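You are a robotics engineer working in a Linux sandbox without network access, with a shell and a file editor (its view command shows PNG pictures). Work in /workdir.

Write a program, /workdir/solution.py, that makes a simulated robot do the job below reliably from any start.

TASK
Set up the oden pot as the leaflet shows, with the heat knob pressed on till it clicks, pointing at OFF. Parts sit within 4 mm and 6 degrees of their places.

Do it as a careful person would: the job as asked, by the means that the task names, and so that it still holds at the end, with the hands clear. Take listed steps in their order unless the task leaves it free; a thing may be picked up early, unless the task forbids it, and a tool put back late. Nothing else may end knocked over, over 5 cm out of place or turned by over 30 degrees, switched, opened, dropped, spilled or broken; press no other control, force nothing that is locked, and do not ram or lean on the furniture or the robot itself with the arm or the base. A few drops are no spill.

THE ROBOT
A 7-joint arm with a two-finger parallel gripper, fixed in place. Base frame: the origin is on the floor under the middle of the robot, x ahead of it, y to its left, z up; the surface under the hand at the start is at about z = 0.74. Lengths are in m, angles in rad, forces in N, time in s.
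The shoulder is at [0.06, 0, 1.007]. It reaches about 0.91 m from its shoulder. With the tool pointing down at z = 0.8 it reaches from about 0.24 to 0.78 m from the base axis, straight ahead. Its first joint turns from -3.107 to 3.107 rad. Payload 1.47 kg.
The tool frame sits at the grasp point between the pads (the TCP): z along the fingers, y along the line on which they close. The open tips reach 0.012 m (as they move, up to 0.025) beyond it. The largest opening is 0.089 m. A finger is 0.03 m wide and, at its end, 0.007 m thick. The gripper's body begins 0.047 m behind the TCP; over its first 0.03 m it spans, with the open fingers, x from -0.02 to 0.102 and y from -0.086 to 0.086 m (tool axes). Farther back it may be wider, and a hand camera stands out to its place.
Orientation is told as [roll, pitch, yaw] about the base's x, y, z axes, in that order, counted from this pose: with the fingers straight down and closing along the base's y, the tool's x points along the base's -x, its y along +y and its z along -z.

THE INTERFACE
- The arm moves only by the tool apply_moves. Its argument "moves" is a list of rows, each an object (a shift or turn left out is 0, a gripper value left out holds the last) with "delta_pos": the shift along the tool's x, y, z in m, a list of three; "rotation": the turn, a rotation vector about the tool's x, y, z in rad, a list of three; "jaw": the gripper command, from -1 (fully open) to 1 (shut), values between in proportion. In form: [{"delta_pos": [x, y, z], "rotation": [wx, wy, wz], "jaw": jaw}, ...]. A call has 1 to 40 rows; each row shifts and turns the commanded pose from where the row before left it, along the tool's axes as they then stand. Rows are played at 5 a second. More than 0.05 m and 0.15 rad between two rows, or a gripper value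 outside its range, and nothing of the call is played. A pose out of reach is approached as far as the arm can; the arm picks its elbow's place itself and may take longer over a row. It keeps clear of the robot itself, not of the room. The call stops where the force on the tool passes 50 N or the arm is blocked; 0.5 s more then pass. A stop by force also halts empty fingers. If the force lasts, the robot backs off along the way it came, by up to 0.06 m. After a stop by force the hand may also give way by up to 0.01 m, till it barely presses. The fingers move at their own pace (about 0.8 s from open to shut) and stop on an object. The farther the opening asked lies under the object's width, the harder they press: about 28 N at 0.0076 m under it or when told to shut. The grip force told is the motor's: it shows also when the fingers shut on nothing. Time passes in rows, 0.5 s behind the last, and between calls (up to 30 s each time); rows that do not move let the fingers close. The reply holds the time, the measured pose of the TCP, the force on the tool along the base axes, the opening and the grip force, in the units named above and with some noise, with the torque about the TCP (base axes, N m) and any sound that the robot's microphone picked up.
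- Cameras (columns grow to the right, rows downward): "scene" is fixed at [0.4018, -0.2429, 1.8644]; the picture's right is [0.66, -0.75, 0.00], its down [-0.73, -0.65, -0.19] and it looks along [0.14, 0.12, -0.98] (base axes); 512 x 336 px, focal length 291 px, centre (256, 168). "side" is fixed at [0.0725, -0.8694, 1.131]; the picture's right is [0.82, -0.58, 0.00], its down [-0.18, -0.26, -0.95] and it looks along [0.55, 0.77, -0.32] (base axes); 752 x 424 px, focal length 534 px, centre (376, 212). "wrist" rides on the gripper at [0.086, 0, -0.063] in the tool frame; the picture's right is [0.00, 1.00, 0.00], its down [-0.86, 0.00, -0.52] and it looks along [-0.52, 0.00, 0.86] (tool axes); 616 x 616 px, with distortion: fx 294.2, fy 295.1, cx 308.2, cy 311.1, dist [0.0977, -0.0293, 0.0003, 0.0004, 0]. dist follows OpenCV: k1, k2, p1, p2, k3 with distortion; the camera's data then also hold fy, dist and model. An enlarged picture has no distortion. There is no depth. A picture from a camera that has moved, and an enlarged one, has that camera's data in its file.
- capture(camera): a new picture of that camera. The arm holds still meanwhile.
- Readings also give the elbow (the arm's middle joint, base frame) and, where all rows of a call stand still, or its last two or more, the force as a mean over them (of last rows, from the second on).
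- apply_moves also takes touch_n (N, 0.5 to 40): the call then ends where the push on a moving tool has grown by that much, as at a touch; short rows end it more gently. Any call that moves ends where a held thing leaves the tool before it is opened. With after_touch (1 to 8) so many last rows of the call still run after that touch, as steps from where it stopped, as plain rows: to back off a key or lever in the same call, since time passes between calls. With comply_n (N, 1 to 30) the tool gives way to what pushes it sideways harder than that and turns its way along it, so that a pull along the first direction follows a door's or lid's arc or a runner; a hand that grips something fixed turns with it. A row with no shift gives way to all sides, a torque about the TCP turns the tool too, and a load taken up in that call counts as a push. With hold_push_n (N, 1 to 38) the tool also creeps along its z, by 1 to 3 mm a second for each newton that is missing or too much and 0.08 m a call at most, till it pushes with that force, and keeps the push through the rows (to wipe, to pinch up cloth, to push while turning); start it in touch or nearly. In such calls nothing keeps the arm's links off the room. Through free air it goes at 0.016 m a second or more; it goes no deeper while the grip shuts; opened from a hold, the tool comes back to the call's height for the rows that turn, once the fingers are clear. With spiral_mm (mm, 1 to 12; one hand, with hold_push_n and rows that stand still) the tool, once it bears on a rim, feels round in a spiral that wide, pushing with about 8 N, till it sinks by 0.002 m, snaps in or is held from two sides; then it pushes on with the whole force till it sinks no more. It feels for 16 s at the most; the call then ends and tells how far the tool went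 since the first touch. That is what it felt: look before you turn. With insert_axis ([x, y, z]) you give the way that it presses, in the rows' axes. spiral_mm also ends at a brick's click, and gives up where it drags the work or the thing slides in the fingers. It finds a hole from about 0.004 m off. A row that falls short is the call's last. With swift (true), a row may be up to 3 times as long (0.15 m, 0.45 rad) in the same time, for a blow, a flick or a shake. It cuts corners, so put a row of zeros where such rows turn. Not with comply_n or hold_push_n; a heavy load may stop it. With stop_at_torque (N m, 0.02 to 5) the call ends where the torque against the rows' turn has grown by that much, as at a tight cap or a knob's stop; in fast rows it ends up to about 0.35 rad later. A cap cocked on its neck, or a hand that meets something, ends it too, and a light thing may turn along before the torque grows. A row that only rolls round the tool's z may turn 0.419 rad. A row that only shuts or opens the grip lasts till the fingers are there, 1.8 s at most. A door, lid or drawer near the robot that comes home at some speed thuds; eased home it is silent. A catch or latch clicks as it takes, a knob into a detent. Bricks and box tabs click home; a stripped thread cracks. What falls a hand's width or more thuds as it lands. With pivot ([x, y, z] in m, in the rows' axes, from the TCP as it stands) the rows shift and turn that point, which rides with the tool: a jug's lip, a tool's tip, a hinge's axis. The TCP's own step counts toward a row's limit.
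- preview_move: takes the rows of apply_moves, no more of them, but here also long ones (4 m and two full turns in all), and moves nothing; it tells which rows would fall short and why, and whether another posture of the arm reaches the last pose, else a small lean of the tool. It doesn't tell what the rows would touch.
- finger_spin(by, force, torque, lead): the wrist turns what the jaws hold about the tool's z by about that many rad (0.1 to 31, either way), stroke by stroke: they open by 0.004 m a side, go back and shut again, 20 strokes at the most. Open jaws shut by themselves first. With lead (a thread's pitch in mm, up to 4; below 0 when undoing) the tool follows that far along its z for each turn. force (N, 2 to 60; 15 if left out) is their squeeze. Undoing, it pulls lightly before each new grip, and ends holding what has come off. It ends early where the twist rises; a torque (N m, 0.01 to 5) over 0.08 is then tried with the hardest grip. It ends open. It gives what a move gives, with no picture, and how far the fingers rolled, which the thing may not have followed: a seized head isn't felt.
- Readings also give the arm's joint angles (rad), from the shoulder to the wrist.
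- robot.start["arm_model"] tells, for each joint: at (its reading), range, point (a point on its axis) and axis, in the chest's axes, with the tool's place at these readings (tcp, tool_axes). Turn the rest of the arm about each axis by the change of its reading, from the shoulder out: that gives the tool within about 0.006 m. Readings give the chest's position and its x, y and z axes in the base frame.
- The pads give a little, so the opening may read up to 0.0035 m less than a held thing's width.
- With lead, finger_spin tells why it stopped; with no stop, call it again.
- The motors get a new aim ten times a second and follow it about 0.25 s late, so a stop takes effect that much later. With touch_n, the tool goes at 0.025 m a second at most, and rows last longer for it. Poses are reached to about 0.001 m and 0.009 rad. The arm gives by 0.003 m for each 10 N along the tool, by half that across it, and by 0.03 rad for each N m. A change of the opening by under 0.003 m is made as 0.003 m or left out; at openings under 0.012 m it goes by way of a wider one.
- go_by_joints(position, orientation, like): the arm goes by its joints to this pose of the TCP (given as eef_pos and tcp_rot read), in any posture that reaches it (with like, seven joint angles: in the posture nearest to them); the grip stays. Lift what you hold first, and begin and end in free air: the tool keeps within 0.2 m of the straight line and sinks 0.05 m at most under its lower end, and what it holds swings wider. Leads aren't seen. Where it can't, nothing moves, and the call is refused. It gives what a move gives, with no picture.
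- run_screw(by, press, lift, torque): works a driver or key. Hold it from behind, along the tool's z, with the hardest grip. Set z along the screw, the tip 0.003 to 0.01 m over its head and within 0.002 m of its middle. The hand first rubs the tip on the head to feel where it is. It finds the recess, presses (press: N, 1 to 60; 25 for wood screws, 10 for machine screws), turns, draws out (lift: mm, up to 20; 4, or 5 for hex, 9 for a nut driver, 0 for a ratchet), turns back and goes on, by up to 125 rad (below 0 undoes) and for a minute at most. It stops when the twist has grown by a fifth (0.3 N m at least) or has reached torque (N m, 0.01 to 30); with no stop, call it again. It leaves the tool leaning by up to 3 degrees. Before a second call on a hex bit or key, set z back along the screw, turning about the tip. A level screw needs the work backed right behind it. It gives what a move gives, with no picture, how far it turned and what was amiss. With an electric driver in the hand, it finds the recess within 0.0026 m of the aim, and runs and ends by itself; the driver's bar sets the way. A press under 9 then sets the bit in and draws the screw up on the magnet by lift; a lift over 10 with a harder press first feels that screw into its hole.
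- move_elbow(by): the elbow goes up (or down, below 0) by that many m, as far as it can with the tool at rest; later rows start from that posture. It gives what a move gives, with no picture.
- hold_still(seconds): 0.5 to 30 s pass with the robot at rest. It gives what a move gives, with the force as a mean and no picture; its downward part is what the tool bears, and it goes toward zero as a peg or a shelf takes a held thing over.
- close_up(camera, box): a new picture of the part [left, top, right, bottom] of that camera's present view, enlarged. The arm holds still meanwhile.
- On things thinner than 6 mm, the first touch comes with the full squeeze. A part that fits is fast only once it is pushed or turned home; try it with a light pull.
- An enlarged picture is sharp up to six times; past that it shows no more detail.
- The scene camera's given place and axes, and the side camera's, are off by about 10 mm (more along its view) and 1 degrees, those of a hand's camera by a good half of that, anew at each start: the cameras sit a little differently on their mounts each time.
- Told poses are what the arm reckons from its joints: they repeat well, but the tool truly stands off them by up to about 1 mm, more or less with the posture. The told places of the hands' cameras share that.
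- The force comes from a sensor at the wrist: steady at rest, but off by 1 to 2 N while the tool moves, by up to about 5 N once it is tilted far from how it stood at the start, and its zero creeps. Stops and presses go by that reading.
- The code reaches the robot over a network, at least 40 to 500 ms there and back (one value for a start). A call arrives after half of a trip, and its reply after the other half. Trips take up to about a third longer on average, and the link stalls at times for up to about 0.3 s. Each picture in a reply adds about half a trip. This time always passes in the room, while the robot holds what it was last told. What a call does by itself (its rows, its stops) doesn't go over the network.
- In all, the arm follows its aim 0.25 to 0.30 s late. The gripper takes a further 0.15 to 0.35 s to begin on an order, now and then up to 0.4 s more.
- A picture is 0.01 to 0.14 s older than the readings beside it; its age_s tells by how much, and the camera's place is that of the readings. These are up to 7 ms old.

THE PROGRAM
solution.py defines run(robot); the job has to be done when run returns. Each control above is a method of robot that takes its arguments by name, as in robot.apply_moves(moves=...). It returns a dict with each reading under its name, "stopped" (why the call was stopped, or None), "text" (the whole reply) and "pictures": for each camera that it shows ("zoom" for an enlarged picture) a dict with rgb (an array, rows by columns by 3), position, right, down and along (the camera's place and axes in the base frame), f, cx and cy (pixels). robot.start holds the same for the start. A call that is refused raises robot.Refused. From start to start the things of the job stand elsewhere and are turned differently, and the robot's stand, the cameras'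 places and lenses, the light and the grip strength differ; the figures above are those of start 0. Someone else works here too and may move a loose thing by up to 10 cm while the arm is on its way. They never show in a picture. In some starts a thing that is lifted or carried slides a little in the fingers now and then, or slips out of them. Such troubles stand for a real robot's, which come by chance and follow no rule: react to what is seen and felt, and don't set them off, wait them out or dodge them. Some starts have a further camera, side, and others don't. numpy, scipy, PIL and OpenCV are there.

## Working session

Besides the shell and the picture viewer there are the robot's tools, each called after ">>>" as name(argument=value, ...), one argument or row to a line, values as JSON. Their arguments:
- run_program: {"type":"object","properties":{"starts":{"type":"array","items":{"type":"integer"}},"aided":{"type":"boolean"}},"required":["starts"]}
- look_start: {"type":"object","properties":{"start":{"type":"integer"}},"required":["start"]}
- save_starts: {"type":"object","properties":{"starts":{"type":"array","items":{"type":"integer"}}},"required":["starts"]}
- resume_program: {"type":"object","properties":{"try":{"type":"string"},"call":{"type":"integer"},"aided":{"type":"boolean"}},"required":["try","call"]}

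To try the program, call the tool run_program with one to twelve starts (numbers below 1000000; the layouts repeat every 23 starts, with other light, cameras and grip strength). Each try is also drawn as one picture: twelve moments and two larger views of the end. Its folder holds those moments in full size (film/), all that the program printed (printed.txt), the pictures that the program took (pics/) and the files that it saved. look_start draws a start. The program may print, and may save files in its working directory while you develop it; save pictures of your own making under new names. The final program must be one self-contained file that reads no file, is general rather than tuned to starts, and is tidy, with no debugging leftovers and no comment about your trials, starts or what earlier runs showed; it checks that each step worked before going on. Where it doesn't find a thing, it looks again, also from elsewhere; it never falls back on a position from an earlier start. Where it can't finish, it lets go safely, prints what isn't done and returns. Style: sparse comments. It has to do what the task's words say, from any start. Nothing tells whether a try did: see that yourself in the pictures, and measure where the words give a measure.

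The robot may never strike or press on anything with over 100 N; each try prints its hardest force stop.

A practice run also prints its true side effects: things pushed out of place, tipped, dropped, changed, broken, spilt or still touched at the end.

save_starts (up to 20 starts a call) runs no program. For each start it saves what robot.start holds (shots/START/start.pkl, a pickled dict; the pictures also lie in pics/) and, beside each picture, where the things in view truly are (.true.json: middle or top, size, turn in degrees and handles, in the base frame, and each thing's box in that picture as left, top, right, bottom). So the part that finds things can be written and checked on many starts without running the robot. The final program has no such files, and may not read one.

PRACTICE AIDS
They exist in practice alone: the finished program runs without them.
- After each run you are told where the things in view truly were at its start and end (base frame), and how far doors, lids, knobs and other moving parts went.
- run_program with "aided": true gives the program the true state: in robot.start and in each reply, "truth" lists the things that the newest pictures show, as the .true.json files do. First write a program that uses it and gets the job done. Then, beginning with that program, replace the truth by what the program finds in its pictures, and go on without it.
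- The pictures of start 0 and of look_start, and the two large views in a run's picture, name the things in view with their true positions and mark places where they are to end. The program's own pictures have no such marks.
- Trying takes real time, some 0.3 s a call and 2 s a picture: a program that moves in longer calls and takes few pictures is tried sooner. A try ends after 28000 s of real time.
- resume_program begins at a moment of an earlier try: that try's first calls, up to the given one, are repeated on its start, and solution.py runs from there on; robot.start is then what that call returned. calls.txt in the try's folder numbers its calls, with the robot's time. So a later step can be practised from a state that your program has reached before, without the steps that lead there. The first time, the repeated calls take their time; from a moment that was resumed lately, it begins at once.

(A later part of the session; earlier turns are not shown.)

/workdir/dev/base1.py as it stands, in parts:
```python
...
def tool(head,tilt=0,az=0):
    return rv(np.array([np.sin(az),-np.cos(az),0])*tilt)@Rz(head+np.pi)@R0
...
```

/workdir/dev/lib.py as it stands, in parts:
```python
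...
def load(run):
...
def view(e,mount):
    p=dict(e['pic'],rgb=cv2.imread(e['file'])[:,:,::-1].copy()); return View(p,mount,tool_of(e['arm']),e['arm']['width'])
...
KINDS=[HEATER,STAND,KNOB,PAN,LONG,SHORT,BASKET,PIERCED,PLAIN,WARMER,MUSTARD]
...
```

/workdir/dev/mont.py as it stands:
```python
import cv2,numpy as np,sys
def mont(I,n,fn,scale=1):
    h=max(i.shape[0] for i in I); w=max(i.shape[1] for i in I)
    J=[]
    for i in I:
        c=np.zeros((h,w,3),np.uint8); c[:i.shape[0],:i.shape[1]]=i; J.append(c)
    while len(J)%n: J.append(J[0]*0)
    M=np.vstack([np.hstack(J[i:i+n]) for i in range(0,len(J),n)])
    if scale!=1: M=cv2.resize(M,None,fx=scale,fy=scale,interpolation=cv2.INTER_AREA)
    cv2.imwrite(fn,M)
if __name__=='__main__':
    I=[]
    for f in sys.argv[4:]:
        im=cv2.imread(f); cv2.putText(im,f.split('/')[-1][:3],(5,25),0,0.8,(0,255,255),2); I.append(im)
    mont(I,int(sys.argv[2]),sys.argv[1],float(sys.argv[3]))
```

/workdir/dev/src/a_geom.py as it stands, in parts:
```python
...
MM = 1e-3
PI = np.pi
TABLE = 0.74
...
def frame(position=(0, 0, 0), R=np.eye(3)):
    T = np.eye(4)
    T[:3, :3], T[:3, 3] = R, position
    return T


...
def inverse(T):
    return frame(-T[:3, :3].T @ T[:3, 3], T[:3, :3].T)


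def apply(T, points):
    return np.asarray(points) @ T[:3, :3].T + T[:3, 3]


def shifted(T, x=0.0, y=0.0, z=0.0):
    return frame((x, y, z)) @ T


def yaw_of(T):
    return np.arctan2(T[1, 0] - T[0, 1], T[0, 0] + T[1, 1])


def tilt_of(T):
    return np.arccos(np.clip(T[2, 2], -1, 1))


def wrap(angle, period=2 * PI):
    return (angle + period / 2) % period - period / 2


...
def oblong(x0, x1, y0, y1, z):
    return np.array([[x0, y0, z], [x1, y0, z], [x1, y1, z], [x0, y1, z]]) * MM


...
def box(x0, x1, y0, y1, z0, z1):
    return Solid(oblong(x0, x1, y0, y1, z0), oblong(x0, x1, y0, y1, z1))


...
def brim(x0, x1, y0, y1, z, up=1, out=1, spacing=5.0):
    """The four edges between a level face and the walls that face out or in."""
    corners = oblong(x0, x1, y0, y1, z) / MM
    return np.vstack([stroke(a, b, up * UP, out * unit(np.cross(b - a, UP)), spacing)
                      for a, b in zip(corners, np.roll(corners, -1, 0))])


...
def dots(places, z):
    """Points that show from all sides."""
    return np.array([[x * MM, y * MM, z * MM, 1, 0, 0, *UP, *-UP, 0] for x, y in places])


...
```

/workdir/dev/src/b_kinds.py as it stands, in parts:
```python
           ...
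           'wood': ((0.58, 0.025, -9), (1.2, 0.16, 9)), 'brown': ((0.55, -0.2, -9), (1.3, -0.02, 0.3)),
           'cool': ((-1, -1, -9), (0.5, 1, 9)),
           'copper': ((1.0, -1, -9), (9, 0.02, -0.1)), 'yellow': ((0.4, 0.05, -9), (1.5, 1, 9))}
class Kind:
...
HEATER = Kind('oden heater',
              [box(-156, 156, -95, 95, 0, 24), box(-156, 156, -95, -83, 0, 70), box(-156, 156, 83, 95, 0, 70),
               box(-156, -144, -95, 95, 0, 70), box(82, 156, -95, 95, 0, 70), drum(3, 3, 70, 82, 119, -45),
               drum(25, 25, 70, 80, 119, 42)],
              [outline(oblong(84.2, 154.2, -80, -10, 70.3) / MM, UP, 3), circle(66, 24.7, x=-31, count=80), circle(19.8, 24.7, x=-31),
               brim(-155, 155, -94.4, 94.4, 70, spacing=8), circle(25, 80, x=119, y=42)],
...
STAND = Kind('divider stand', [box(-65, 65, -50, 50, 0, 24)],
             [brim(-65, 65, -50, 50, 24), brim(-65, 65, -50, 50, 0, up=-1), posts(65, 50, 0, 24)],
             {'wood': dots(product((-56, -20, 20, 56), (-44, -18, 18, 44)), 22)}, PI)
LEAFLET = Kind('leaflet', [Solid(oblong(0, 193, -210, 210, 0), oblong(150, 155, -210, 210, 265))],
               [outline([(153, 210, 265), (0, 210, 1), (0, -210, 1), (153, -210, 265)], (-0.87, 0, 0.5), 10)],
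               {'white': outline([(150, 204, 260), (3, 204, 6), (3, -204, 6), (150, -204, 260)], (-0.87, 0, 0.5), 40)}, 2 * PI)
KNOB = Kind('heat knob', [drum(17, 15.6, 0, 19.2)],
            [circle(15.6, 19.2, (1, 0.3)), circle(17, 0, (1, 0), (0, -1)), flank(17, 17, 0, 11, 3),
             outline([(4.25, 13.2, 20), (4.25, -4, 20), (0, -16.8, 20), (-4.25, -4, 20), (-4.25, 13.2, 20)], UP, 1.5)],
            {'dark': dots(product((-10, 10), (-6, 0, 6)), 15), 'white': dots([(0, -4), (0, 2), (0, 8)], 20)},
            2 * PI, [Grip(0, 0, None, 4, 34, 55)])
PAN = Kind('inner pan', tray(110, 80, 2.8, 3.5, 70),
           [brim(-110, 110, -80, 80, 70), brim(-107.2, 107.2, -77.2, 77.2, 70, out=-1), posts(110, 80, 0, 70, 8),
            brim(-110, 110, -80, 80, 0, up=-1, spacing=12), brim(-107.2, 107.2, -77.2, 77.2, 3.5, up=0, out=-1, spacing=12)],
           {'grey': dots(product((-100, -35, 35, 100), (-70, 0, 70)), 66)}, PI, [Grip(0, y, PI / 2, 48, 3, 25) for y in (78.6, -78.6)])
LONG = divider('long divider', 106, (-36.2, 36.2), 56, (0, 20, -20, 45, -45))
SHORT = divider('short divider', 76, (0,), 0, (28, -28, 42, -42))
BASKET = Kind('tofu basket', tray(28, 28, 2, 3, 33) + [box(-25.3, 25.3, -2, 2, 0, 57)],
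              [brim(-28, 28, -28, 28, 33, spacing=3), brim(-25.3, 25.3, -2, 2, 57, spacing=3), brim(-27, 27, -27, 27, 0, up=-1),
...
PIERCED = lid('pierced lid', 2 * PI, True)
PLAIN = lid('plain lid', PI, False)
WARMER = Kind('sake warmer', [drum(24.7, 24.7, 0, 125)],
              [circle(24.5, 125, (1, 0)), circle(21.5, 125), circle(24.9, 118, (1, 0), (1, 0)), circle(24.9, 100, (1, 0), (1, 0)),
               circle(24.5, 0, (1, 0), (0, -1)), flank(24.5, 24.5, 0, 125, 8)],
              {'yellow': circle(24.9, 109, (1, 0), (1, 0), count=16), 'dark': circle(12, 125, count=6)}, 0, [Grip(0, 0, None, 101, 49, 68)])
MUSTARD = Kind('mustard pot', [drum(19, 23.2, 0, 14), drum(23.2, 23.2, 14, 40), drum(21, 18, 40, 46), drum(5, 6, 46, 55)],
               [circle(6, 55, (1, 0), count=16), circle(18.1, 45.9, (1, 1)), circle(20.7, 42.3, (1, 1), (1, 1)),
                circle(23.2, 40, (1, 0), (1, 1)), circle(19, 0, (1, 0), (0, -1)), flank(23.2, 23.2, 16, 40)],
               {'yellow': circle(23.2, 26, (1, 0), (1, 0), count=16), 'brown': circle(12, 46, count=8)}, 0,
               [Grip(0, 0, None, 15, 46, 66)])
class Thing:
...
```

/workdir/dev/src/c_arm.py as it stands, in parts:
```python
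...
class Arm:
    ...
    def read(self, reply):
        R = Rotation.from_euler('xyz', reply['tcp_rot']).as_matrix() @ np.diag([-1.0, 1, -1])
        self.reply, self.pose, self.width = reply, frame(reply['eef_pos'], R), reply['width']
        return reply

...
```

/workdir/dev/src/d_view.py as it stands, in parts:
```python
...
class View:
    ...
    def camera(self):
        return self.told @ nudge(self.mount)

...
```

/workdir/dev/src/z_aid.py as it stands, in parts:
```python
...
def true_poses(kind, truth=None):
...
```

View /workdir/pics/a.png

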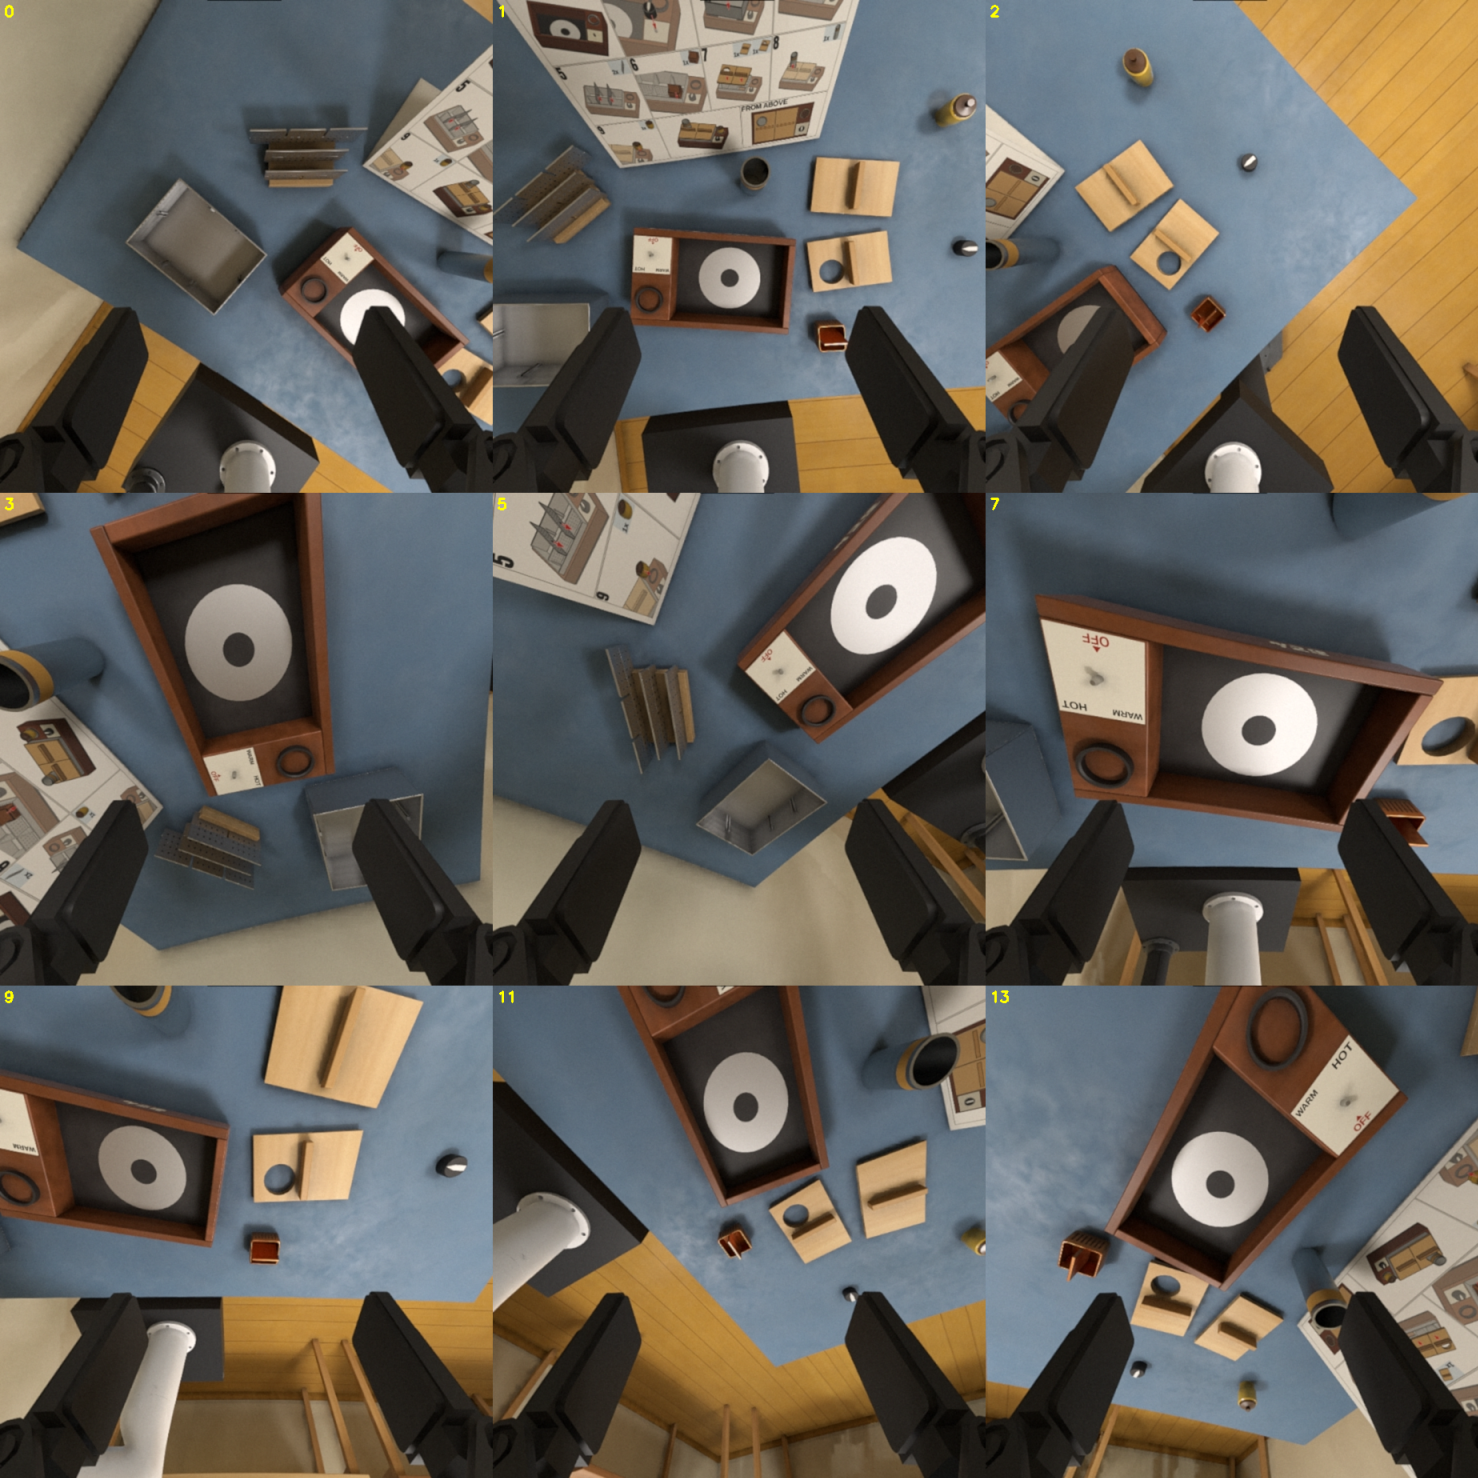

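```bash
cd /workdir/dev && python - <<'E'
s=open('src/b_kinds.py').read()
s=s.replace("oblong(150, 155, -210, 210, 265)","oblong(136, 142, -210, 210, 265)").replace("(153, 210, 265)","(138, 210, 265)").replace("(153, -210, 265)","(138, -210, 265)").replace("(150, 204, 260)","(135, 204, 260)").replace("(150, -204, 260)","(135, -204, 260)")
s=s.replace("BASKET = Kind(","""SLOTS = ((LONG, 36), (SHORT, 0), (SHORT, -36))
RACK = Kind('loaded stand', STAND.solids + [box(-kind.radius / MM, kind.radius / MM, y - 1.5, y + 1.5, 10, 66) for kind, y in SLOTS],
            [brim(-kind.radius / MM, kind.radius / MM, y - 1.5, y + 1.5, 66) for kind, y in SLOTS] + [STAND.edges[::2]],
            {'warm': dots(product((-45, 0, 45), (-44, -18, 18)), 24)}, 2 * PI)
BASKET = Kind(""")
s=s.replace("'cool': ((-1, -1, -9), (0.5, 1, 9)),","'cool': ((-1, -1, -9), (0.5, 1, 9)), 'warm': ((0.35, -0.03, -9), (1.2, 0.16, 9)),")
open('src/b_kinds.py','w').write(s)
E
cat > t8.py <<'E'
from lib import *
np.set_printoptions(precision=1,suppress=True)
cals=pickle.load(open('cals.pkl','rb')); W={**pickle.load(open('world0.pkl','rb')),**pickle.load(open('world1.pkl','rb'))}
ORDER=[KNOB,PAN,LONG,SHORT,SHORT,BASKET,PIERCED,PLAIN,WARMER,MUSTARD]
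def world(P,i):
    "true things as last seen up to picture i"
    out={}
    for e in P[:i+1][::-1]+P[i+1:]:
        for k in KINDS:
            c=true_poses(k,e['truth']) if e.get('truth') else []
            if k not in out and len(c)==1+(k is SHORT): out[k]=c
    return [Thing(k,p) for k,c in out.items() for p,t in c]
def diff(kind,T,e,axes):
    c=true_poses(kind,e['truth'])
    if not c: return 'unseen'
    p,t=min(c,key=lambda c:np.linalg.norm(c[0][:3,3]-T[:3,3]))
    d=axes[:3,:3].T@(apply(T,[0,0,t['size'][2]/2])-t['centre'])/MM
    return '%s y%.1f t%.1f/%d'%(d,np.degrees(wrap(yaw_of(T)-yaw_of(p),kind.period or 1e-6)),np.degrees(tilt_of(T)),t['tilt'])
if __name__=='__main__':
  mode=sys.argv[1]
  for run in list(cals)[int(sys.argv[2])::2]:
    P=load(run); tab=W[run][0]; mount=cals[run]
    if mode=='rack':
        V=[view(e,mount) for e in P[:3]]; known=[Thing(k,p) for k in (HEATER,LEAFLET,PAN,PIERCED,PLAIN) for n,p in W[run][1] if n==k.name]
        spots=np.array([[x,y,TABLE] for x in np.arange(.25,1.0,.012) for y in np.arange(-.7,.7,.012)])
        m=match(RACK,uprights(RACK,spots),V,known,tab); print(run,'%.2f %.2f'%m[:2],[(apply(inverse(m.pose),t.pose[:3,3])/MM) for t in world(P,0) if t.kind in (STAND,LONG)]); continue
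    for e in P:
        if not e['tag'].startswith({'look':'above'}.get(mode,mode)) or e['call']!='capture': continue
        kind=[k for k in KINDS if k.name==e['tag'].split(':')[1]][0]; i=e['i']
        if mode=='look': e=P[i-2]; i-=2
        things=world(P,i); v=view(e,mount); V=[v]+([view(P[i+1],mount)] if P[i+1]['call']=='close_up' else [])
        ref=v.tool@e['hold'] if 'hold' in e else v.tool@frame([0,0,.05]) if mode=='above' else v.camera()@frame([0,0,.18])
        th=min([t for t in things if t.kind is kind],key=lambda t:np.linalg.norm(t.pose[:3,3]-ref[:3,3])); others=[t for t in things if t is not th]
        sp=SLOTTED if kind in (LONG,SHORT) else LEVEL; t0=time.time()
        if mode=='look':
            H=scatter(kind,shifted(th.pose,.002,-.001),.012) if sp is LEVEL else th.pose@nudges(np.array([[x,0,0,r,0,0] for x in np.arange(-.012,.013,.002) for r in (-.07,0,.07)]))
            m=match(kind,H,V,others,tab,sp,step=.004,count=12)
        elif mode=='above':
            T,q=fit(kind,th.pose,V,others,(th.pose,np.minimum(sp,[.0015,.0015,1,1,1,.03]))); m=Match(0,q,T)
        else:
            pivot=inverse(e['hold'])@frame([0,0,.012]); sp=np.array([.004,.0003,.004,.005,.08,.005])
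            m=match(kind,ref[None],V[:1],[],tab,sp,pivot,step=.005,count=1)
            print('%s'%((inverse(v.tool)@m.pose@pivot)[:3,3]/MM-[0,0,12]),end=' ')
        print(run[9:],i,kind.name[:5],'s%.1f q%.2f'%m[:2],diff(kind,m.pose,e,v.tool))
E
cat > par.sh <<'E'
export OMP_NUM_THREADS=1; python $1 $2 0 > o0.txt 2>&1 & python $1 $2 1 > o1.txt 2>&1; wait; cat o0.txt o1.txt
E
sh par.sh t8.py rack; sh par.sh t8.py look | sort -k3,3 | awk '{printf "%s%s",$0,(NR%2?" || ":"\n")}'
```

```text
012_start0 2.41 0.85 [array([ 0.4, 34.4, 10. ]), array([-0.5, -3.4, -0. ])]
013_start2 2.96 0.62 [array([ 0.4, 34.2, 10. ]), array([-0.4, -3.7, -0. ])]
013_start4 2.14 0.75 [array([-0.1, 32.9, 10. ]), array([-0.5, -5.7, -0. ])]
013_start7 2.23 0.83 [array([-0.2, 31.9, 10. ]), array([ 0., -7., -0.])]
013_start11 2.18 0.57 [array([-3.4, 34.1, 10. ]), array([-2.6, -4.5,  0. ])]
013_start1 2.55 0.79 [array([ 0.9, 33.1, 10. ]), array([ 0.6, -5.1, -0. ])]
013_start3 2.27 0.84 [array([ 0. , 34.4, 10. ]), array([-0.4, -3.6, -0. ])]
013_start5 1.91 0.55 [array([-1. , 36.5, 10. ]), array([-0.7, -0.7,  0. ])]
013_start8 2.32 0.85 [array([ 0.2, 34.9, 10. ]), array([ 1.1, -3.1,  0. ])]
0 15 heat  s2.8 q0.89 [-0.1  0.1 -0. ] y0.2 t0.0/0 || 1 15 heat  s2.5 q0.93 [0.9 0.4 0.3] y0.3 t0.0/0
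11 15 heat  s2.3 q0.91 [-0.1  0.6 -0. ] y-0.4 t0.0/0 || 2 15 heat  s2.8 q0.89 [-0.1  0.2 -0. ] y0.6 t0.0/0
3 15 heat  s2.6 q0.91 [ 0.2  0.4 -0. ] y-0.5 t0.0/0 || 4 15 heat  s2.7 q0.84 [-0.4  0.  -0. ] y0.0 t0.0/0
5 15 heat  s2.7 q0.84 [-2.1  0.5 -0.1] y0.2 t0.0/0 || 7 15 heat  s2.8 q0.90 [ 0.9  0.6 -0. ] y-0.2 t0.0/0
8 15 heat  s2.5 q0.89 [-1.   0.6 -0. ] y-0.3 t0.0/0 || 0 26 inner s2.7 q0.89 [ 0.2 -0.6  0. ] y-0.4 t0.0/0
1 26 inner s2.8 q0.91 [0.9 0.4 0. ] y-0.2 t0.0/0 || 11 26 inner s2.7 q0.88 [ 0.4  0.9 -0. ] y0.2 t0.0/0
2 26 inner s2.7 q0.86 [ 0.5 -0.1  0. ] y0.4 t0.0/0 || 3 26 inner s2.8 q0.92 [ 0.3 -0.1 -0. ] y-0.0 t0.0/0
4 26 inner s2.6 q0.85 [-0.3  0.3 -0. ] y0.4 t0.0/0 || 5 26 inner s2.6 q0.81 [-0.4  1.3 -0. ] y-0.0 t0.0/0
7 26 inner s2.8 q0.90 [ 1.1  0.9 -0. ] y0.2 t0.0/0 || 8 26 inner s2.8 q0.87 [-0.1 -1.   0. ] y-0.4 t0.0/0
0 37 long  s1.8 q0.84 [8.5 3.8 0.5] y-0.5 t6.2/4 || 1 37 long  s1.8 q0.94 [-0.2  2.9  0. ] y-0.4 t1.6/4
11 37 long  s1.8 q0.94 [-1.6  4.7  0.3] y-0.1 t4.9/4 || 2 37 long  s1.9 q0.96 [-0.6 -1.2 -0. ] y-0.0 t1.2/4
3 37 long  s1.8 q0.75 [ 0.   0.4 -0. ] y0.2 t4.0/4 || 4 37 long  s1.8 q0.60 [ 0.2  0.3 -0.1] y0.1 t3.8/4
5 37 long  s1.6 q0.92 [ 0.5 -3.5  0.3] y0.1 t5.5/4 || 7 37 long  s1.1 q0.59 [ 0.8 -1.4  0.2] y0.1 t3.8/4
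8 37 long  s1.8 q0.96 [0.  3.6 0.4] y0.2 t4.9/4 || 0 114 musta s1.5 q0.93 [ 0.9  0.3 -0. ] y0.0 t0.0/0
1 114 musta s1.5 q0.93 [1.5 0.2 0.4] y-0.0 t0.0/0 || 1 122 musta s1.2 q0.93 [ 1.1  0.9 -0.5] y0.0 t0.0/0
2 114 musta s1.4 q0.90 [-0.  -0.1 -0.5] y-0.0 t0.0/0 || 3 122 musta s1.3 q0.92 [ 0.4  0.  -0.5] y-0.0 t0.0/0
4 131 musta s1.2 q0.77 [-0.8  0.4 -0.5] y0.0 t0.0/0 || 8 122 musta s1.5 q0.91 [-0.7 -1.  -0.9] y0.0 t0.0/0
8 130 musta s1.5 q0.91 [-1.  -0.  -0.5] y-0.0 t0.0/0 || 0 81 pierc s2.9 q0.96 [0.6 0.  0. ] y0.3 t0.0/0
1 81 pierc s2.9 q0.93 [-0.1 -1.4 -0. ] y-0.2 t0.0/0 || 2 81 pierc s3.1 q0.96 [ 0.3  0.1 -0. ] y-0.2 t0.0/0
3 89 pierc s3.0 q0.95 [-0.   0.1  0. ] y-0.5 t0.0/0 || 4 89 pierc s2.9 q0.94 [ 0.5 -0.2  0. ] y-0.2 t0.0/0
4 98 pierc s2.9 q0.95 [-0.3 -0.   0. ] y0.4 t0.0/0 || 7 81 pierc s2.9 q0.94 [1.9 0.6 0. ] y-0.4 t0.0/0
8 81 pierc s3.1 q0.95 [-1.2  0.4  0. ] y-0.5 t0.0/0 || 0 92 plain s2.8 q0.95 [-1.1  0.2 -0. ] y-0.4 t0.0/0
1 92 plain s2.8 q0.95 [ 0.5  0.2 -0. ] y-0.2 t0.0/0 || 2 92 plain s2.9 q0.96 [ 0.8 -0.2  0.1] y0.5 t0.0/0
3 100 plain s2.9 q0.93 [-0.1  0.5 -0. ] y0.5 t0.0/0 || 4 109 plain s2.9 q0.92 [0.3 0.5 0. ] y-0.3 t0.0/0
7 92 plain s2.9 q0.96 [ 2.  -0.2 -0. ] y-0.4 t0.0/0 || 7 99 plain s3.0 q0.95 [ 2.4 -0.4 -0. ] y-0.3 t0.0/0
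8 100 plain s3.1 q0.97 [-1.   0.4  0. ] y-0.4 t0.0/0 || 8 92 plain s3.1 q0.97 [-1.1 -0.3 -0.6] y-0.3 t0.0/0
0 103 sake  s1.5 q0.90 [-1.4 -0.  -0.5] y-0.0 t0.0/0 || 1 103 sake  s1.9 q0.88 [ 0.2  0.9 -0.5] y-0.0 t0.0/0
2 103 sake  s1.6 q0.88 [ 0.2 -0.2 -0.5] y-0.0 t0.0/0 || 3 111 sake  s1.9 q0.88 [-0.6 -0.2 -0.5] y0.0 t0.0/0
4 120 sake  s1.7 q0.87 [-0.6 -0.6 -0.5] y-0.0 t0.0/0 || 7 110 sake  s1.5 q0.89 [ 1.6 -0.2 -0.5] y-0.0 t0.0/0
8 111 sake  s1.7 q0.86 [-1.3 -0.6 -0.5] y0.0 t0.0/0 || 0 48 short s1.8 q0.94 [-0.8 -0.5 -0.1] y-0.5 t0.2/0
0 59 short s1.9 q0.97 [-0.3 -0.5 -0.1] y-0.1 t0.1/0 || 1 48 short s1.6 q0.97 [-0.3  0.5 -0.1] y-0.2 t0.1/0
1 59 short s1.9 q0.93 [-0.4  0.3 -0.3] y-0.1 t0.4/0 || 2 48 short s1.8 q0.94 [-5.1  1.1  0. ] y0.1 t2.4/0
2 59 short s1.8 q0.93 [-0.4  0.4 -0.2] y-0.0 t0.5/0 || 3 48 short s1.9 q0.97 [ 1.  -3.5 -0.1] y-0.0 t2.5/4
3 59 short s1.9 q0.96 [ 0.8 -3.6 -0.1] y-0.5 t3.0/5 || 4 48 short s1.9 q0.96 [ 0.2  1.  -0.1] y0.1 t1.4/0
4 59 short s1.9 q0.94 [ 0.1  0.8 -0.1] y0.0 t1.6/0 || 5 48 short s1.8 q0.97 [-0.1  1.5  0. ] y0.2 t0.0/0
5 59 short s1.8 q0.97 [0.  1.9 0. ] y0.1 t1.6/0 || 7 48 short s1.9 q0.97 [ 0.7 -0.9 -0.1] y0.0 t1.0/0
7 59 short s1.9 q0.97 [ 1.1 -0.9  0. ] y0.0 t1.1/0 || 8 48 short s1.8 q0.88 [ 0.7 -0.9 -0.1] y0.2 t1.3/0
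8 59 short s1.9 q0.90 [ 0.3 -1.1 -0.1] y0.1 t1.4/0 || 0 70 tofu  s2.3 q0.82 [ 0.5  0.4 -0.5] y0.2 t0.0/0
1 70 tofu  s1.7 q0.73 [-0.6  0.4 -0.5] y0.5 t0.0/0 || 2 70 tofu  s2.2 q0.77 [-0.1 -0.  -0.5] y0.3 t0.0/0
3 70 tofu  s2.5 q0.76 [-0.3 -0.1 -0.5] y0.1 t0.0/0 || 3 78 tofu  s1.7 q0.70 [ 0.2 -0.1 -0.5] y-1.3 t0.0/0
4 70 tofu  s2.3 q0.68 [-0.1  1.3 -0.2] y0.6 t0.0/0 || 4 78 tofu  s1.9 q0.62 [-0.7 -0.7 -0.5] y-0.3 t0.0/0
7 70 tofu  s2.6 q0.75 [ 0.1 -1.6 -0.5] y0.2 t0.0/0 || 8 70 tofu  s2.5 q0.77 [-1.  -0.2 -0.5] y-0.2 t0.0/0
```

```bash
cd /workdir/dev && sh par.sh t8.py above | sort -k3,3 | awk '{print $1,$2,$3,$5,$6,$7,$8,$9,$10,$11}' | awk '{printf "%s%s",$0,(NR%3?" || ":"\n")}'; echo; sh par.sh t8.py over | sed 's/\[ */[/g; s/  */ /g' | sort -k6,6 | awk '{printf "%s%s",$0,(NR%2?" || ":"\n")}'
```

```text
0 17 heat q0.76 [-0.3 0.2 -0. ] y0.2 t0.0/0 || 1 17 heat q0.82 [0.3 0.5 0.1] y0.4 t0.0/0  || 11 17 heat q0.80 [-0.3 0.8 0. ] y-0.2 t0.0/0
2 17 heat q0.79 [-0.5 0.4 -0. ] y0.5 t0.0/0 || 3 17 heat q0.91 [-0.2 0.4 -0. ] y-0.5 t0.0/0 || 4 17 heat q0.81 [-0.6 0.3 0. ] y0.0 t0.0/0
5 17 heat q0.89 [-2.4 0.5 -0. ] y0.1 t0.0/0 || 7 17 heat q0.91 [0.6 0.6 0. ] y-0.1 t0.0/0 || 8 17 heat q0.77 [-1. 0.5 0. ] y-0.0 t0.0/0
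0 28 inner q0.85 [ 0.4 -0.3 0. ] y-0.3 || 1 28 inner q0.87 [0.7 0.6 0. ] y-0.2 t0.0/0 || 11 28 inner q0.85 [ 0.2 0.7 -0. ] y0.3
2 28 inner q0.72 [-0.6 -0. -0. ] y0.5 t0.0/0 || 3 28 inner q0.85 [ 0.3 0. -0. ] y0.1 || 4 28 inner q0.82 [-0.3 0.5 -0. ] y0.5 t0.0/0
5 28 inner q0.79 [-0.8 1.1 -0. ] y0.0 t0.0/0 || 7 28 inner q0.87 [1. 1.1 0. ] y0.3 t0.0/0 || 8 28 inner q0.82 [-0.3 -1.3 -0. ] y-0.4 t0.0/0
0 39 long q0.89 [-0.3 1.2 -0. ] y-0.5 t0.4/4 || 1 39 long q0.50 [-0.3 -1.9 -0. ] y0.1 t0.3/4 || 11 39 long q0.82 [ 0.6 -1. 0. ] y-0.1
2 39 long q0.78 [-0.7 -1. -0. ] y-0.0 t1.5/4 || 3 39 long q0.69 [-0.1 0. -0.1] y0.2 t3.5/4  || 4 39 long q0.31 [-0.1 -0.7 -0.1] y0.1 t0.8/4 
5 39 long q0.94 [-0. -0.7 -0. ] y0.1 t0.5/4 || 7 39 long q0.39 [-0.6 1.3 -0.2] y0.1 t2.2/4  || 8 39 long q0.89 [-0.3 0.7 -0.1] y0.2 t1.1/4 
0 116 musta q0.78 [ 0.3 0.9 -0.4] y0.0 t0.0/0 || 1 116 musta q0.81 [0.9 0.5 0. ] y-0.0 t0.0/0 || 1 124 musta q0.85 [ 0.8 1.1 -0.5] y0.0 t0.0/0
2 116 musta q0.86 [-0.5 0.2 -0.5] y-0.0 t0.0/0  || 3 124 musta q0.85 [ 0.4 0.1 -0.5] y0.0 t0.0/0 || 4 133 musta q0.78 [-1.1 0.4 -0.5] y0.0 t0.0/0 
8 124 musta q0.76 [-0.6 -0.7 -0.9] y-0.0 t0.0/0  || 8 132 musta q0.82 [-1. 0.3 -0.5] y-0.0 t0.0/0  || 0 83 pierc q0.95 [ 0.5 -0.1 0. ] y0.4
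1 83 pierc q0.95 [-0.1 -1.2 -0. ] y-0.2 t0.0/0 || 2 83 pierc q0.95 [ 0.2 0.6 -0. ] y-0.2 || 3 91 pierc q0.91 [-0.3 0.2 -0. ] y-0.5 t0.0/0
4 100 pierc q0.95 [-0.7 0.3 0. ] y0.4 t0.0/0 || 4 91 pierc q0.94 [0.4 0.2 0. ] y-0.3 t0.0/0 || 7 83 pierc q0.54 [0.1 0.6 0. ] y-0.4 t0.0/0
8 83 pierc q0.93 [-1.4 0.4 -0. ] y-0.5 t0.0/0 || 0 94 plain q0.88 [-0.9 -0. -0. ] y-0.4 t0.0/0 || 1 94 plain q0.92 [ 0.3 0.5 -0. ] y-0.2
2 94 plain q0.81 [0.6 0.1 0.1] y0.4 t0.0/0  || 3 102 plain q0.90 [-0.5 0.6 -0. ] y0.5 t0.0/0 || 4 111 plain q0.90 [ 0.1 -0.1 0. ] y-0.3
7 101 plain q0.60 [0. 0.1 0. ] y-0.3 t0.0/0 || 7 94 plain q0.92 [ 1.7 -0.1 -0. ] y-0.3 || 8 102 plain q0.90 [-1. 0.5 0. ] y-0.3 t0.0/0
8 94 plain q0.88 [-1. -0.1 -0.7] y-0.2 t0.0/0  || 0 105 sake q0.88 [-1.6 -0.1 -0.5] y0.0 t0.0/0  || 1 105 sake q0.89 [-0.2 1.1 -0.5] y-0.0 t0.0/0 
2 105 sake q0.85 [-0.2 -0. -0.5] y-0.0 t0.0/0  || 3 113 sake q0.89 [-0.7 -0.3 -0.5] y-0.0 t0.0/0  || 4 122 sake q0.88 [-0.9 -0.8 -0.5] y0.0 t0.0/0 
7 112 sake q0.85 [ 1.4 -0.1 -0.5] y-0.0 t0.0/0 || 8 113 sake q0.86 [-1.6 -0.6 -0.5] y-0.0 t0.0/0  || 0 50 short q0.85 [-0.6 -0.5 -0.1] y-0.2 t0.2/0 
0 61 short q0.87 [-0.5 -0.5 -0.1] y0.0 t0.1/0  || 1 50 short q0.84 [-0.3 1.2 -0. ] y-0.1 t1.5/0 || 1 61 short q0.93 [-0.4 0.6 -0.1] y0.3 t0.9/0 
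2 50 short q0.88 [ 0.1 0.7 -0.1] y0.5 t0.2/0 || 2 61 short q0.86 [ 0.4 0.3 -0. ] y0.3 || 3 50 short q0.47 [-0.1 0.5 -0. ] y-0.0 t0.4/4
3 61 short q0.47 [0.4 0.2 0. ] y0.3 t0.5/5 || 4 50 short q0.82 [ 0.3 0.2 -0.2] y0.2 t0.2/0 || 4 61 short q0.93 [ 0.3 0. -0. ] y0.1
5 50 short q0.89 [ 0. 1.2 -0. ] y0.2 || 5 61 short q0.86 [ 0.4 0.9 -0. ] y0.2 || 7 50 short q0.91 [ 0.3 -1.5 -0. ] y0.0
7 61 short q0.78 [ 1.1 -0.8 -0.1] y0.1 t0.2/0 || 8 50 short q0.91 [ 0.4 -0.2 -0. ] y0.1 || 8 61 short q0.94 [ 0.4 -0.4 -0.1] y0.1 t0.1/0
0 72 tofu q0.80 [ 0.3 0.6 -0.4] y0.0 t0.0/0 || 1 72 tofu q0.80 [-0.1 0.4 -0.5] y0.4 t0.0/0  || 2 72 tofu q0.84 [-0. 0.1 -0.5] y0.2 t0.0/0 
3 72 tofu q0.76 [-0.5 -0.2 -0.6] y0.3 t0.0/0  || 3 80 tofu q0.65 [-0.8 0.2 -0.5] y0.1 t0.0/0  || 4 72 tofu q0.73 [ 0.4 0.2 -0.4] y-0.2 t0.0/0
4 80 tofu q0.70 [-0.1 -0.8 -0.5] y-0.3 t0.0/0  || 7 72 tofu q0.81 [ 0. -1.6 -0.5] y-0.2 t0.0/0 || 8 72 tofu q0.62 [-0.7 0.4 -0.5] y-0.1 t0.0/0 

[-1.5 -0.1 -0. ] 3 105 plain s1.3 q0.90 [0.2 -0.5 -0.7] y0.1 t0.2/0 || [-0.5 0.1 0. ] 4 114 plain s1.4 q0.88 [-0.8 0.3 -0.6] y-0.0 t0.2/0
[-10.8 -0.3 -4. ] 2 42 long s0.6 q0.56 [-10.1 -0.4 -3.5] y0.4 t0.7/0 || [0.3 -0.3 1. ] 7 53 short s0.6 q0.72 [-0.8 -0.1 0.9] y0.4 t0.4/0
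[1.7 -0.6 -3. ] 7 64 short s0.5 q0.66 [1.6 -0.5 -4.7] y0.1 t2.1/0 || [8.1 -0.2 4. ] 4 64 short s0.7 q0.80 [7.2 -0.2 6.5] y0.0 t2.9/0
[-2. -0.1 -1. ] 4 83 tofu s1.3 q0.85 [-1.7 -0.5 -0.6] y0.3 t2.3/0 || [-0.3 -0.4 -1.5] 0 20 heat s0.8 q0.80 [-0.8 -0.1 -0.1] y0.4 t0.4/0
[-0.5 0.2 0.1] 3 20 heat s0.9 q0.87 [-0.6 -0. 0.2] y0.0 t0.2/0 || [-0.6 0.1 0.9] 2 20 heat s1.0 q0.88 [-0.6 0.4 0.7] y-0.6 t0.2/0
[-0.8 0.7 -0.9] 11 20 heat s0.8 q0.71 [0.2 1.1 -1.1] y-0.1 t1.0/0 || [-0.9 -0.1 0.1] 7 20 heat s0.9 q0.88 [-0.7 -0.6 0.6] y0.3 t0.2/0
[-1. -0.4 -0.1] 8 20 heat s0.7 q0.80 [-0.7 -0.6 -0.2] y-0.2 t2.1/1 || [-1.5 -0.2 0.3] 4 20 heat s0.5 q0.85 [-1.1 -0. 0.5] y-0.7 t0.5/1
[-3.3 0.5 3.2] 5 20 heat s0.8 q0.63 [-1. 0.9 2.6] y0.1 t1.1/0 || [0.1 0.3 0.6] 1 20 heat s1.0 q0.84 [-0.2 0.7 -0. ] y-0.1 t0.3/0
[-13.4 0. 2.2] 2 31 inner s0.6 q0.43 [-13.4 -0. 0.1] y0.2 t0.6/1 || [-14.6 0.1 -2.2] 7 31 inner s0.7 q0.56 [-11.7 1.5 -4.8] y0.0 t5.0/1
[-2.1 0.2 1.4] 11 31 inner s0.7 q0.59 [-2. 0.5 -0.3] y0.2 t1.2/1 || [-2.6 -0.1 1.2] 4 31 inner s0.7 q0.60 [-0.8 0.5 -0.8] y0.3 t1.1/1
[-4. 0.2 -0.1] 5 31 inner s0.6 q0.67 [-2. 0.7 -1.5] y-0.0 t2.9/1 || [0.3 -0.3 -0.6] 3 31 inner s0.8 q0.62 [0.1 0.2 -1.9] y0.1 t1.8/1
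[0.3 0.2 1.7] 1 31 inner s0.9 q0.65 [0.4 -0. 1.2] y-0.2 t1.0/1 || [0.4 0.4 4.8] 0 31 inner s0.5 q0.62 [-1.1 0.2 3.5] y-0.0 t1.8/1
[2.8 0. 4.2] 8 31 inner s0.4 q0.51 [2.9 -0. 4. ] y-0.0 t2.0/1 || [-0.3 -0.1 -1.3] 3 42 long s0.8 q0.66 [-0.1 -0.5 -1.2] y-0.1 t0.3/0
[-0.6 -0.2 -4.6] 1 42 long s0.4 q0.58 [0.5 -0.2 -4.8] y0.1 t4.2/0 || [-10.6 -0.4 4.3] 8 42 long s0.7 q0.88 [-9.1 -0.2 4. ] y0.1 t4.8/0
[-5.4 0.4 -3.1] 7 42 long s0.7 q0.88 [-6.9 0.9 -2.3] y0.2 t0.3/0 || [0.4 0.1 1.9] 4 42 long s0.5 q0.79 [0.6 -0.1 -0.6] y-0.1 t0.7/0
[0.6 0.4 -1.2] 5 42 long s0.5 q0.74 [0.7 0.7 -1.1] y-0.4 t0.7/0 || [0.9 0.4 1.8] 0 42 long s0.5 q0.70 [0.7 0.5 2.1] y-0.0 t2.9/1
[-0.6 -0.5 -0.2] 8 135 musta s0.6 q0.85 [-0.9 0. 0.1] y0.0 t0.3/1 || [-1.4 -0.1 0.3] 2 119 musta s0.5 q0.77 [-0.8 -0.2 -0.5] y0.0 t0.2/0
[-1.8 -0.3 0.5] 8 127 musta s0.8 q0.89 [-1.6 -0.4 -0.1] y-0.0 t0.3/0 || [0.2 0.3 0.5] 1 119 musta s0.8 q0.91 [0.1 0.7 -0. ] y0.0 t0.3/0
[0.3 0.1 0.1] 1 127 musta s0.7 q0.86 [-0.6 0.6 -0.6] y0.0 t0.1/0 || [0.7 -0.7 0.4] 0 119 musta s0.5 q0.85 [0.5 -0.6 -0.5] y-0.0 t0.2/0
[0.9 0.2 2.1] 3 127 musta s0.1 q0.57 [0.6 0.2 1.4] y-0.0 t4.1/0 || [3.7 -0. -3.4] 4 136 musta s0.3 q0.45 [4.7 -0.1 -3. ] y0.0 t12.8/0
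[-0.4 0. -0.4] 0 86 pierc s1.4 q0.92 [-0.1 -0.1 -0.3] y-0.0 t0.2/0 || [-1. -0.5 -0.3] 8 86 pierc s0.9 q0.81 [-0.9 -0.7 0.3] y-0.2 t0.5/0
[-1. 0. -0.4] 4 103 pierc s1.4 q0.89 [-0.6 0.1 0.1] y0.1 t0.1/0 || [-1.2 -0.3 -0.7] 3 94 pierc s1.1 q0.90 [-0.2 -0.3 -0.7] y-0.2 t0.8/1
[1.3 -0.1 -0.1] 2 86 pierc s1.4 q0.92 [0.3 0.2 -0.5] y-0.1 t0.1/0 || [1.7 0.2 -0.2] 7 86 pierc s1.2 q0.88 [0.8 0.3 -0.1] y0.2 t0.2/1
[3.4 0. -0.4] 1 86 pierc s0.7 q0.47 [3. 0.3 -0.1] y0.1 t1.8/0 || [-0. -0. -0.6] 8 105 plain s1.0 q0.82 [-0.2 -0.2 -0.1] y0.1 t0.2/0
[-0.9 -0.4 -0.5] 0 97 plain s1.2 q0.87 [-0.7 -0.3 -0.5] y-0.3 t0.2/0 || [-3.8 0. 6.4] 8 97 plain s1.3 q0.91 [-1.1 0.3 -0.3] y-0.3 t0.1/0
[0.2 0.2 -0.5] 1 97 plain s1.2 q0.86 [0.3 0.4 -0.6] y-0.1 t0.1/0 || [0.3 0.2 -1.3] 2 97 plain s1.1 q0.87 [0.3 -0.5 -0.5] y0.3 t0.3/0
[1.7 0.1 -0.1] 7 104 plain s1.2 q0.86 [0.9 0.8 -0.5] y0.3 t0.2/0 || [-0.5 0.5 -0.7] 2 108 sake s0.9 q0.85 [-0.8 0. -0.1] y-0.0 t0.2/0
[-0.8 0.4 -0.2] 1 108 sake s0.9 q0.86 [-0.6 0.8 -0.1] y-0.0 t0.6/1 || [-0.9 -0.1 -0.1] 3 116 sake s1.0 q0.88 [-0.9 0.3 -0. ] y-0.0 t0.4/0
[-1. -0.4 -0.2] 4 125 sake s1.0 q0.86 [-1.1 -0.8 0.5] y-0.0 t0.2/0 || [-1.5 0.1 -0.5] 0 108 sake s1.0 q0.87 [-0.7 0.7 0. ] y0.0 t0.1/0
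[-1.7 -0.3 -0.4] 8 116 sake s1.0 q0.88 [-1.4 -0.7 0.4] y-0.0 t0.2/0 || [1.5 -0.3 -0.3] 7 115 sake s1.0 q0.90 [0.9 -0.2 0.1] y-0.0 t0.2/0
[-0.1 -0. -1.3] 1 53 short s0.6 q0.64 [0.1 -0.4 -2.3] y0.1 t1.4/0 || [-0.2 0. -2.4] 3 64 short s0.6 q0.64 [-0.7 -0.2 -3.7] y-0.3 t2.0/0
[-0.3 0. -3.3] 2 53 short s0.6 q0.75 [0.2 -0. -4.9] y-0.1 t2.4/0 || [-0.6 -0.2 2.8] 4 53 short s0.8 q0.85 [0.4 -0.7 0.2] y0.3 t1.1/3
[-1.1 0. -0.9] 3 53 short s0.5 q0.62 [-1.4 -0.4 -2. ] y0.4 t1.4/0 || [0.2 -0. -5.5] 5 53 short s0.6 q0.78 [-0.7 0.4 -7.5] y0.2 t2.5/0
[0.7 0.2 -3.4] 8 53 short s0.7 q0.78 [-0.3 0.9 -4.1] y0.0 t1.5/0 || [0.8 0.2 -6.1] 5 64 short s0.6 q0.76 [-0.9 0.4 -6.7] y-0.1 t2.3/0
[0.9 0.2 -3.7] 8 64 short s0.7 q0.82 [-0.9 -0.2 -3.4] y-0.1 t1.5/0 || [1.1 -0. -5.7] 0 64 short s0.6 q0.68 [0.8 0.5 -7.5] y0.1 t3.2/0
[1.1 -0. -6.1] 0 53 short s0.6 q0.67 [0.5 0.5 -7.9] y-0.2 t3.3/0 || [4.1 -0.2 -7.9] 1 64 short s0.7 q0.66 [2.2 0. -9.1] y0.2 t2.9/0
[4.9 0. -1.3] 2 64 short s0.8 q0.59 [5.5 -0.5 -0.8] y-0.2 t0.4/0 || [-0.1 0.5 -0.2] 7 75 tofu s1.3 q0.83 [-0.5 1.1 0.1] y-0.2 t2.2/0
[-2. -0. 1.2] 2 75 tofu s1.2 q0.83 [-1.5 0.1 1.3] y-0.1 t2.9/0 || [-3.2 0. 1.2] 3 75 tofu s1.1 q0.77 [-2.2 -0.6 0.3] y0.0 t1.6/0
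[-4. -0.5 1.8] 8 75 tofu s1.2 q0.76 [-2.6 -0.6 2.1] y-0.1 t2.7/0 || [-4. 0.3 3.5] 1 75 tofu s1.2 q0.80 [-2.8 0.6 3.8] y-0.0 t2.4/0
[-5. -0.2 3.9] 3 83 tofu s1.2 q0.77 [-2.9 0.1 3.2] y-0.3 t3.4/0 || [-5.1 -0.4 3.6] 0 75 tofu s1.2 q0.64 [-3.8 -0. 3.1] y0.3 t3.8/0
[-5.4 -0.3 6.5] 4 75 tofu s0.9 q0.78 [-6.1 -0.3 6.2] y0.2 t1.0/0 || 
```

```bash
cd /workdir/runs && for r in 012_start0 013_start*; do grep -n -B8 "<<<<" $r/dev.txt | grep "final\|fetch\|<<<<" | grep -B1 "<<<<" | grep -v "^--" | cut -c1-110 | sed "s/^/${r:9} /; s/Grip.*//"; done; cd ../dev; python - <<'E'
import pickle,numpy as np
np.set_printoptions(precision=3,suppress=True,linewidth=200)
L=pickle.load(open('../runs/013_start2/log.pkl','rb'))
print(L[5].keys())
for i,e in enumerate(L):
    if e['call']=='hold_still':
        print(e['n'],np.array(e['mean force']),np.array(e['force']),np.array(e['ft_torque']),'prev',np.array(L[i-3].get('ft_torque',0)),'next',np.array(L[i+1]['force']),np.array(L[i+1]['ft_torque']))
E
```

```text
11 12-inner pan final 
11 14:    lifted off(tool) [-0.   0.7  2.5] yaw -0.0 tilt 1 (0) w 0.0032 q3 0.068 <<<<
11 15:    over off(tool) [ 0.5 -0.1  2.1] yaw -0.2 tilt 1 (0) w 0.0032 q3 -0.216 <<<<
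11 18-long divider final 
11 23:    trouble off(tool) [  8.8   2.4 101.9] yaw 0.2 tilt 47 (0) w 0.0 q3 0.157 <<<<
11 26:    trouble off(tool) [0. 0. 0.] yaw 0.0 tilt 47 (0) w 0.0888 q3 -0.606 <<<<
11 29:    trouble off(tool) [0. 0. 0.] yaw 0.0 tilt 47 (0) w 0.0888 q3 -0.597 <<<<
11 32:    trouble off(tool) [0. 0. 0.] yaw 0.0 tilt 47 (0) w 0.0888 q3 -0.604 <<<<
2 12-inner pan final 
2 15:    over off(tool) [ 0.2 -0.   2.2] yaw -0.2 tilt 1 (0) w 0.0032 q3 -0.618 <<<<
4 14-inner pan final 
4 16:    lifted off(tool) [-1.8 -0.5  2.4] yaw -0.1 tilt 2 (1) w 0.0032 q3 0.176 <<<<
4 20-long divider final 
4 23:    over off(tool) [-0.1  0.2  2.6] yaw 0.1 tilt 0 (0) w 0.0027 q3 -0.093 <<<<
4 25:    in off(tool) [-0.  -0.4  2.7] yaw 0.1 tilt 0 (0) w 0.0027 q3 -0.082 <<<<
4 26-short divider final 
4 29:    over off(tool) [-1.3  0.4  3.2] yaw -0.1 tilt 3 (0) w 0.0027 q3 -0.155 <<<<
4 31:    in off(tool) [-1.1 -0.   2.3] yaw -0.1 tilt 3 (0) w 0.0027 q3 -0.15 <<<<
4 51-pierced lid final 
4 56:    trouble off(tool) [-26.1   8.9 115.7] yaw 7.9 tilt 0 (0) w 0.0 q3 -0.34 <<<<
5 2-heat knob final 
5 4:    lifted off(tool) [-1.6 -0.2  2. ] yaw 0.1 tilt 0 (0) w 0.0339 q3 -0.276 <<<<
5 5:    over off(tool) [-2.5 -0.5  0.6] yaw -0.0 tilt 0 (0) w 0.0339 q3 -0.632 <<<<
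5 7:    in off(tool) [-2.2 -1.1  0.6] yaw -0.0 tilt 1 (0) w 0.0339 q3 -0.621 <<<<
7 13-inner pan final 
7 16:    over off(tool) [-0.6 -1.3  2.6] yaw -0.0 tilt 1 (0) w 0.0031 q3 -0.623 <<<<
7 49-plain lid final 
7 50:    above off(tool) [-32. -42.  -0.] yaw 0.0 tilt 0 (0) w 0.0354 q3 -0.098 <<<<
8 48-plain lid fetch 
8 50:    lifted off(tool) [-2.4  0.7  6.5] yaw 0.4 tilt 0 (0) w 0.0121 q3 -0.272 <<<<
8 51:    over off(tool) [-2.7 -0.3  6.7] yaw 0.2 tilt 0 (0) w 0.0121 q3 -0.435 <<<<
8 53:    in off(tool) [-2.9 -0.3  6.4] yaw 0.2 tilt 0 (0) w 0.0121 q3 -0.433 <<<<
dict_keys(['stopped', 'taken', 'truth', 'n', 'call', 'tag', 'cam', 'pic', 'arm'])
57 [0.19 0.22 0.14] [0.2 0.2 0.2] [-0.03  0.03 -0.01] prev [-0.04  0.04 -0.01] next [-0.2  0.4  1.5] [-0.04  0.03 -0.01]
65 [0.17 0.16 0.4 ] [0.3 0.2 0.4] [-0.03  0.05 -0.02] prev [0.   0.03 0.  ] next [-0.3 -0.1  1.5] [-0.01  0.02 -0.01]
97 [ 0.03 -0.07 -3.67] [ 0.2 -0.1 -3.6] [ 0.17  0.31 -0.01] prev [ 0.16  0.28 -0.01] next [-0.3  0.5 -1.6] [-0.13  0.17  0.01]
127 [ 0.07  0.15 -0.25] [ 0.1  0.1 -0.2] [-0.02  0.02 -0.01] prev [-0.01  0.02 -0.01] next [-0.2  0.3  1.2] [ 0.06 -0.01  0.02]
155 [ 0.21 -0.1   0.12] [ 0.2 -0.1  0.1] [ 0.    0.01 -0.01] prev [-0.01  0.02 -0.02] next [ 0.4 -0.1  1.1] [ 0.    0.01 -0.01]
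185 [-0.12 -0.1   0.04] [ 0.  -0.2 -0.1] [ 0.04  0.04 -0.01] prev [ 0.03  0.03 -0.01] next [-0.1  0.1  2. ] [ 0.04  0.12 -0.01]
216 [-0.22  0.09  0.08] [-0.3  0.1  0. ] [-0.01 -0.04 -0.02] prev [ 0.01 -0.01 -0.02] next [-0.4  0.1  1.1] [-0.04 -0.03 -0.01]
247 [ 0.11  0.16 -0.19] [ 0.1  0.1 -0.2] [-0.03  0.03 -0.01] prev [-0.1   0.11 -0.01] next [-0.2 -0.1  1.4] [ 0.08  0.02 -0.01]
279 [ 0.17  0.05 -0.25] [ 0.2  0.  -0.3] [-0.02  0.03  0.  ] prev [-0.04  0.06  0.  ] next [0.2 0.1 0.9] [-0.04 -0.04 -0.03]
307 [ 0.11  0.33 -0.23] [ 0.2  0.3 -0.3] [-0.05  0.02  0.  ] prev [-0.05  0.   -0.01] next [0.1 0.3 0.8] [-0.06 -0.04  0.  ]
336 [0.19 0.2  0.  ] [ 0.3  0.2 -0.1] [-0.03  0.03  0.  ] prev [-0.04  0.01  0.  ] next [-0.2  0.1  1.4] [-0.05  0.02  0.  ]grep: 012_start0/dev.txt: No such file or directory
```

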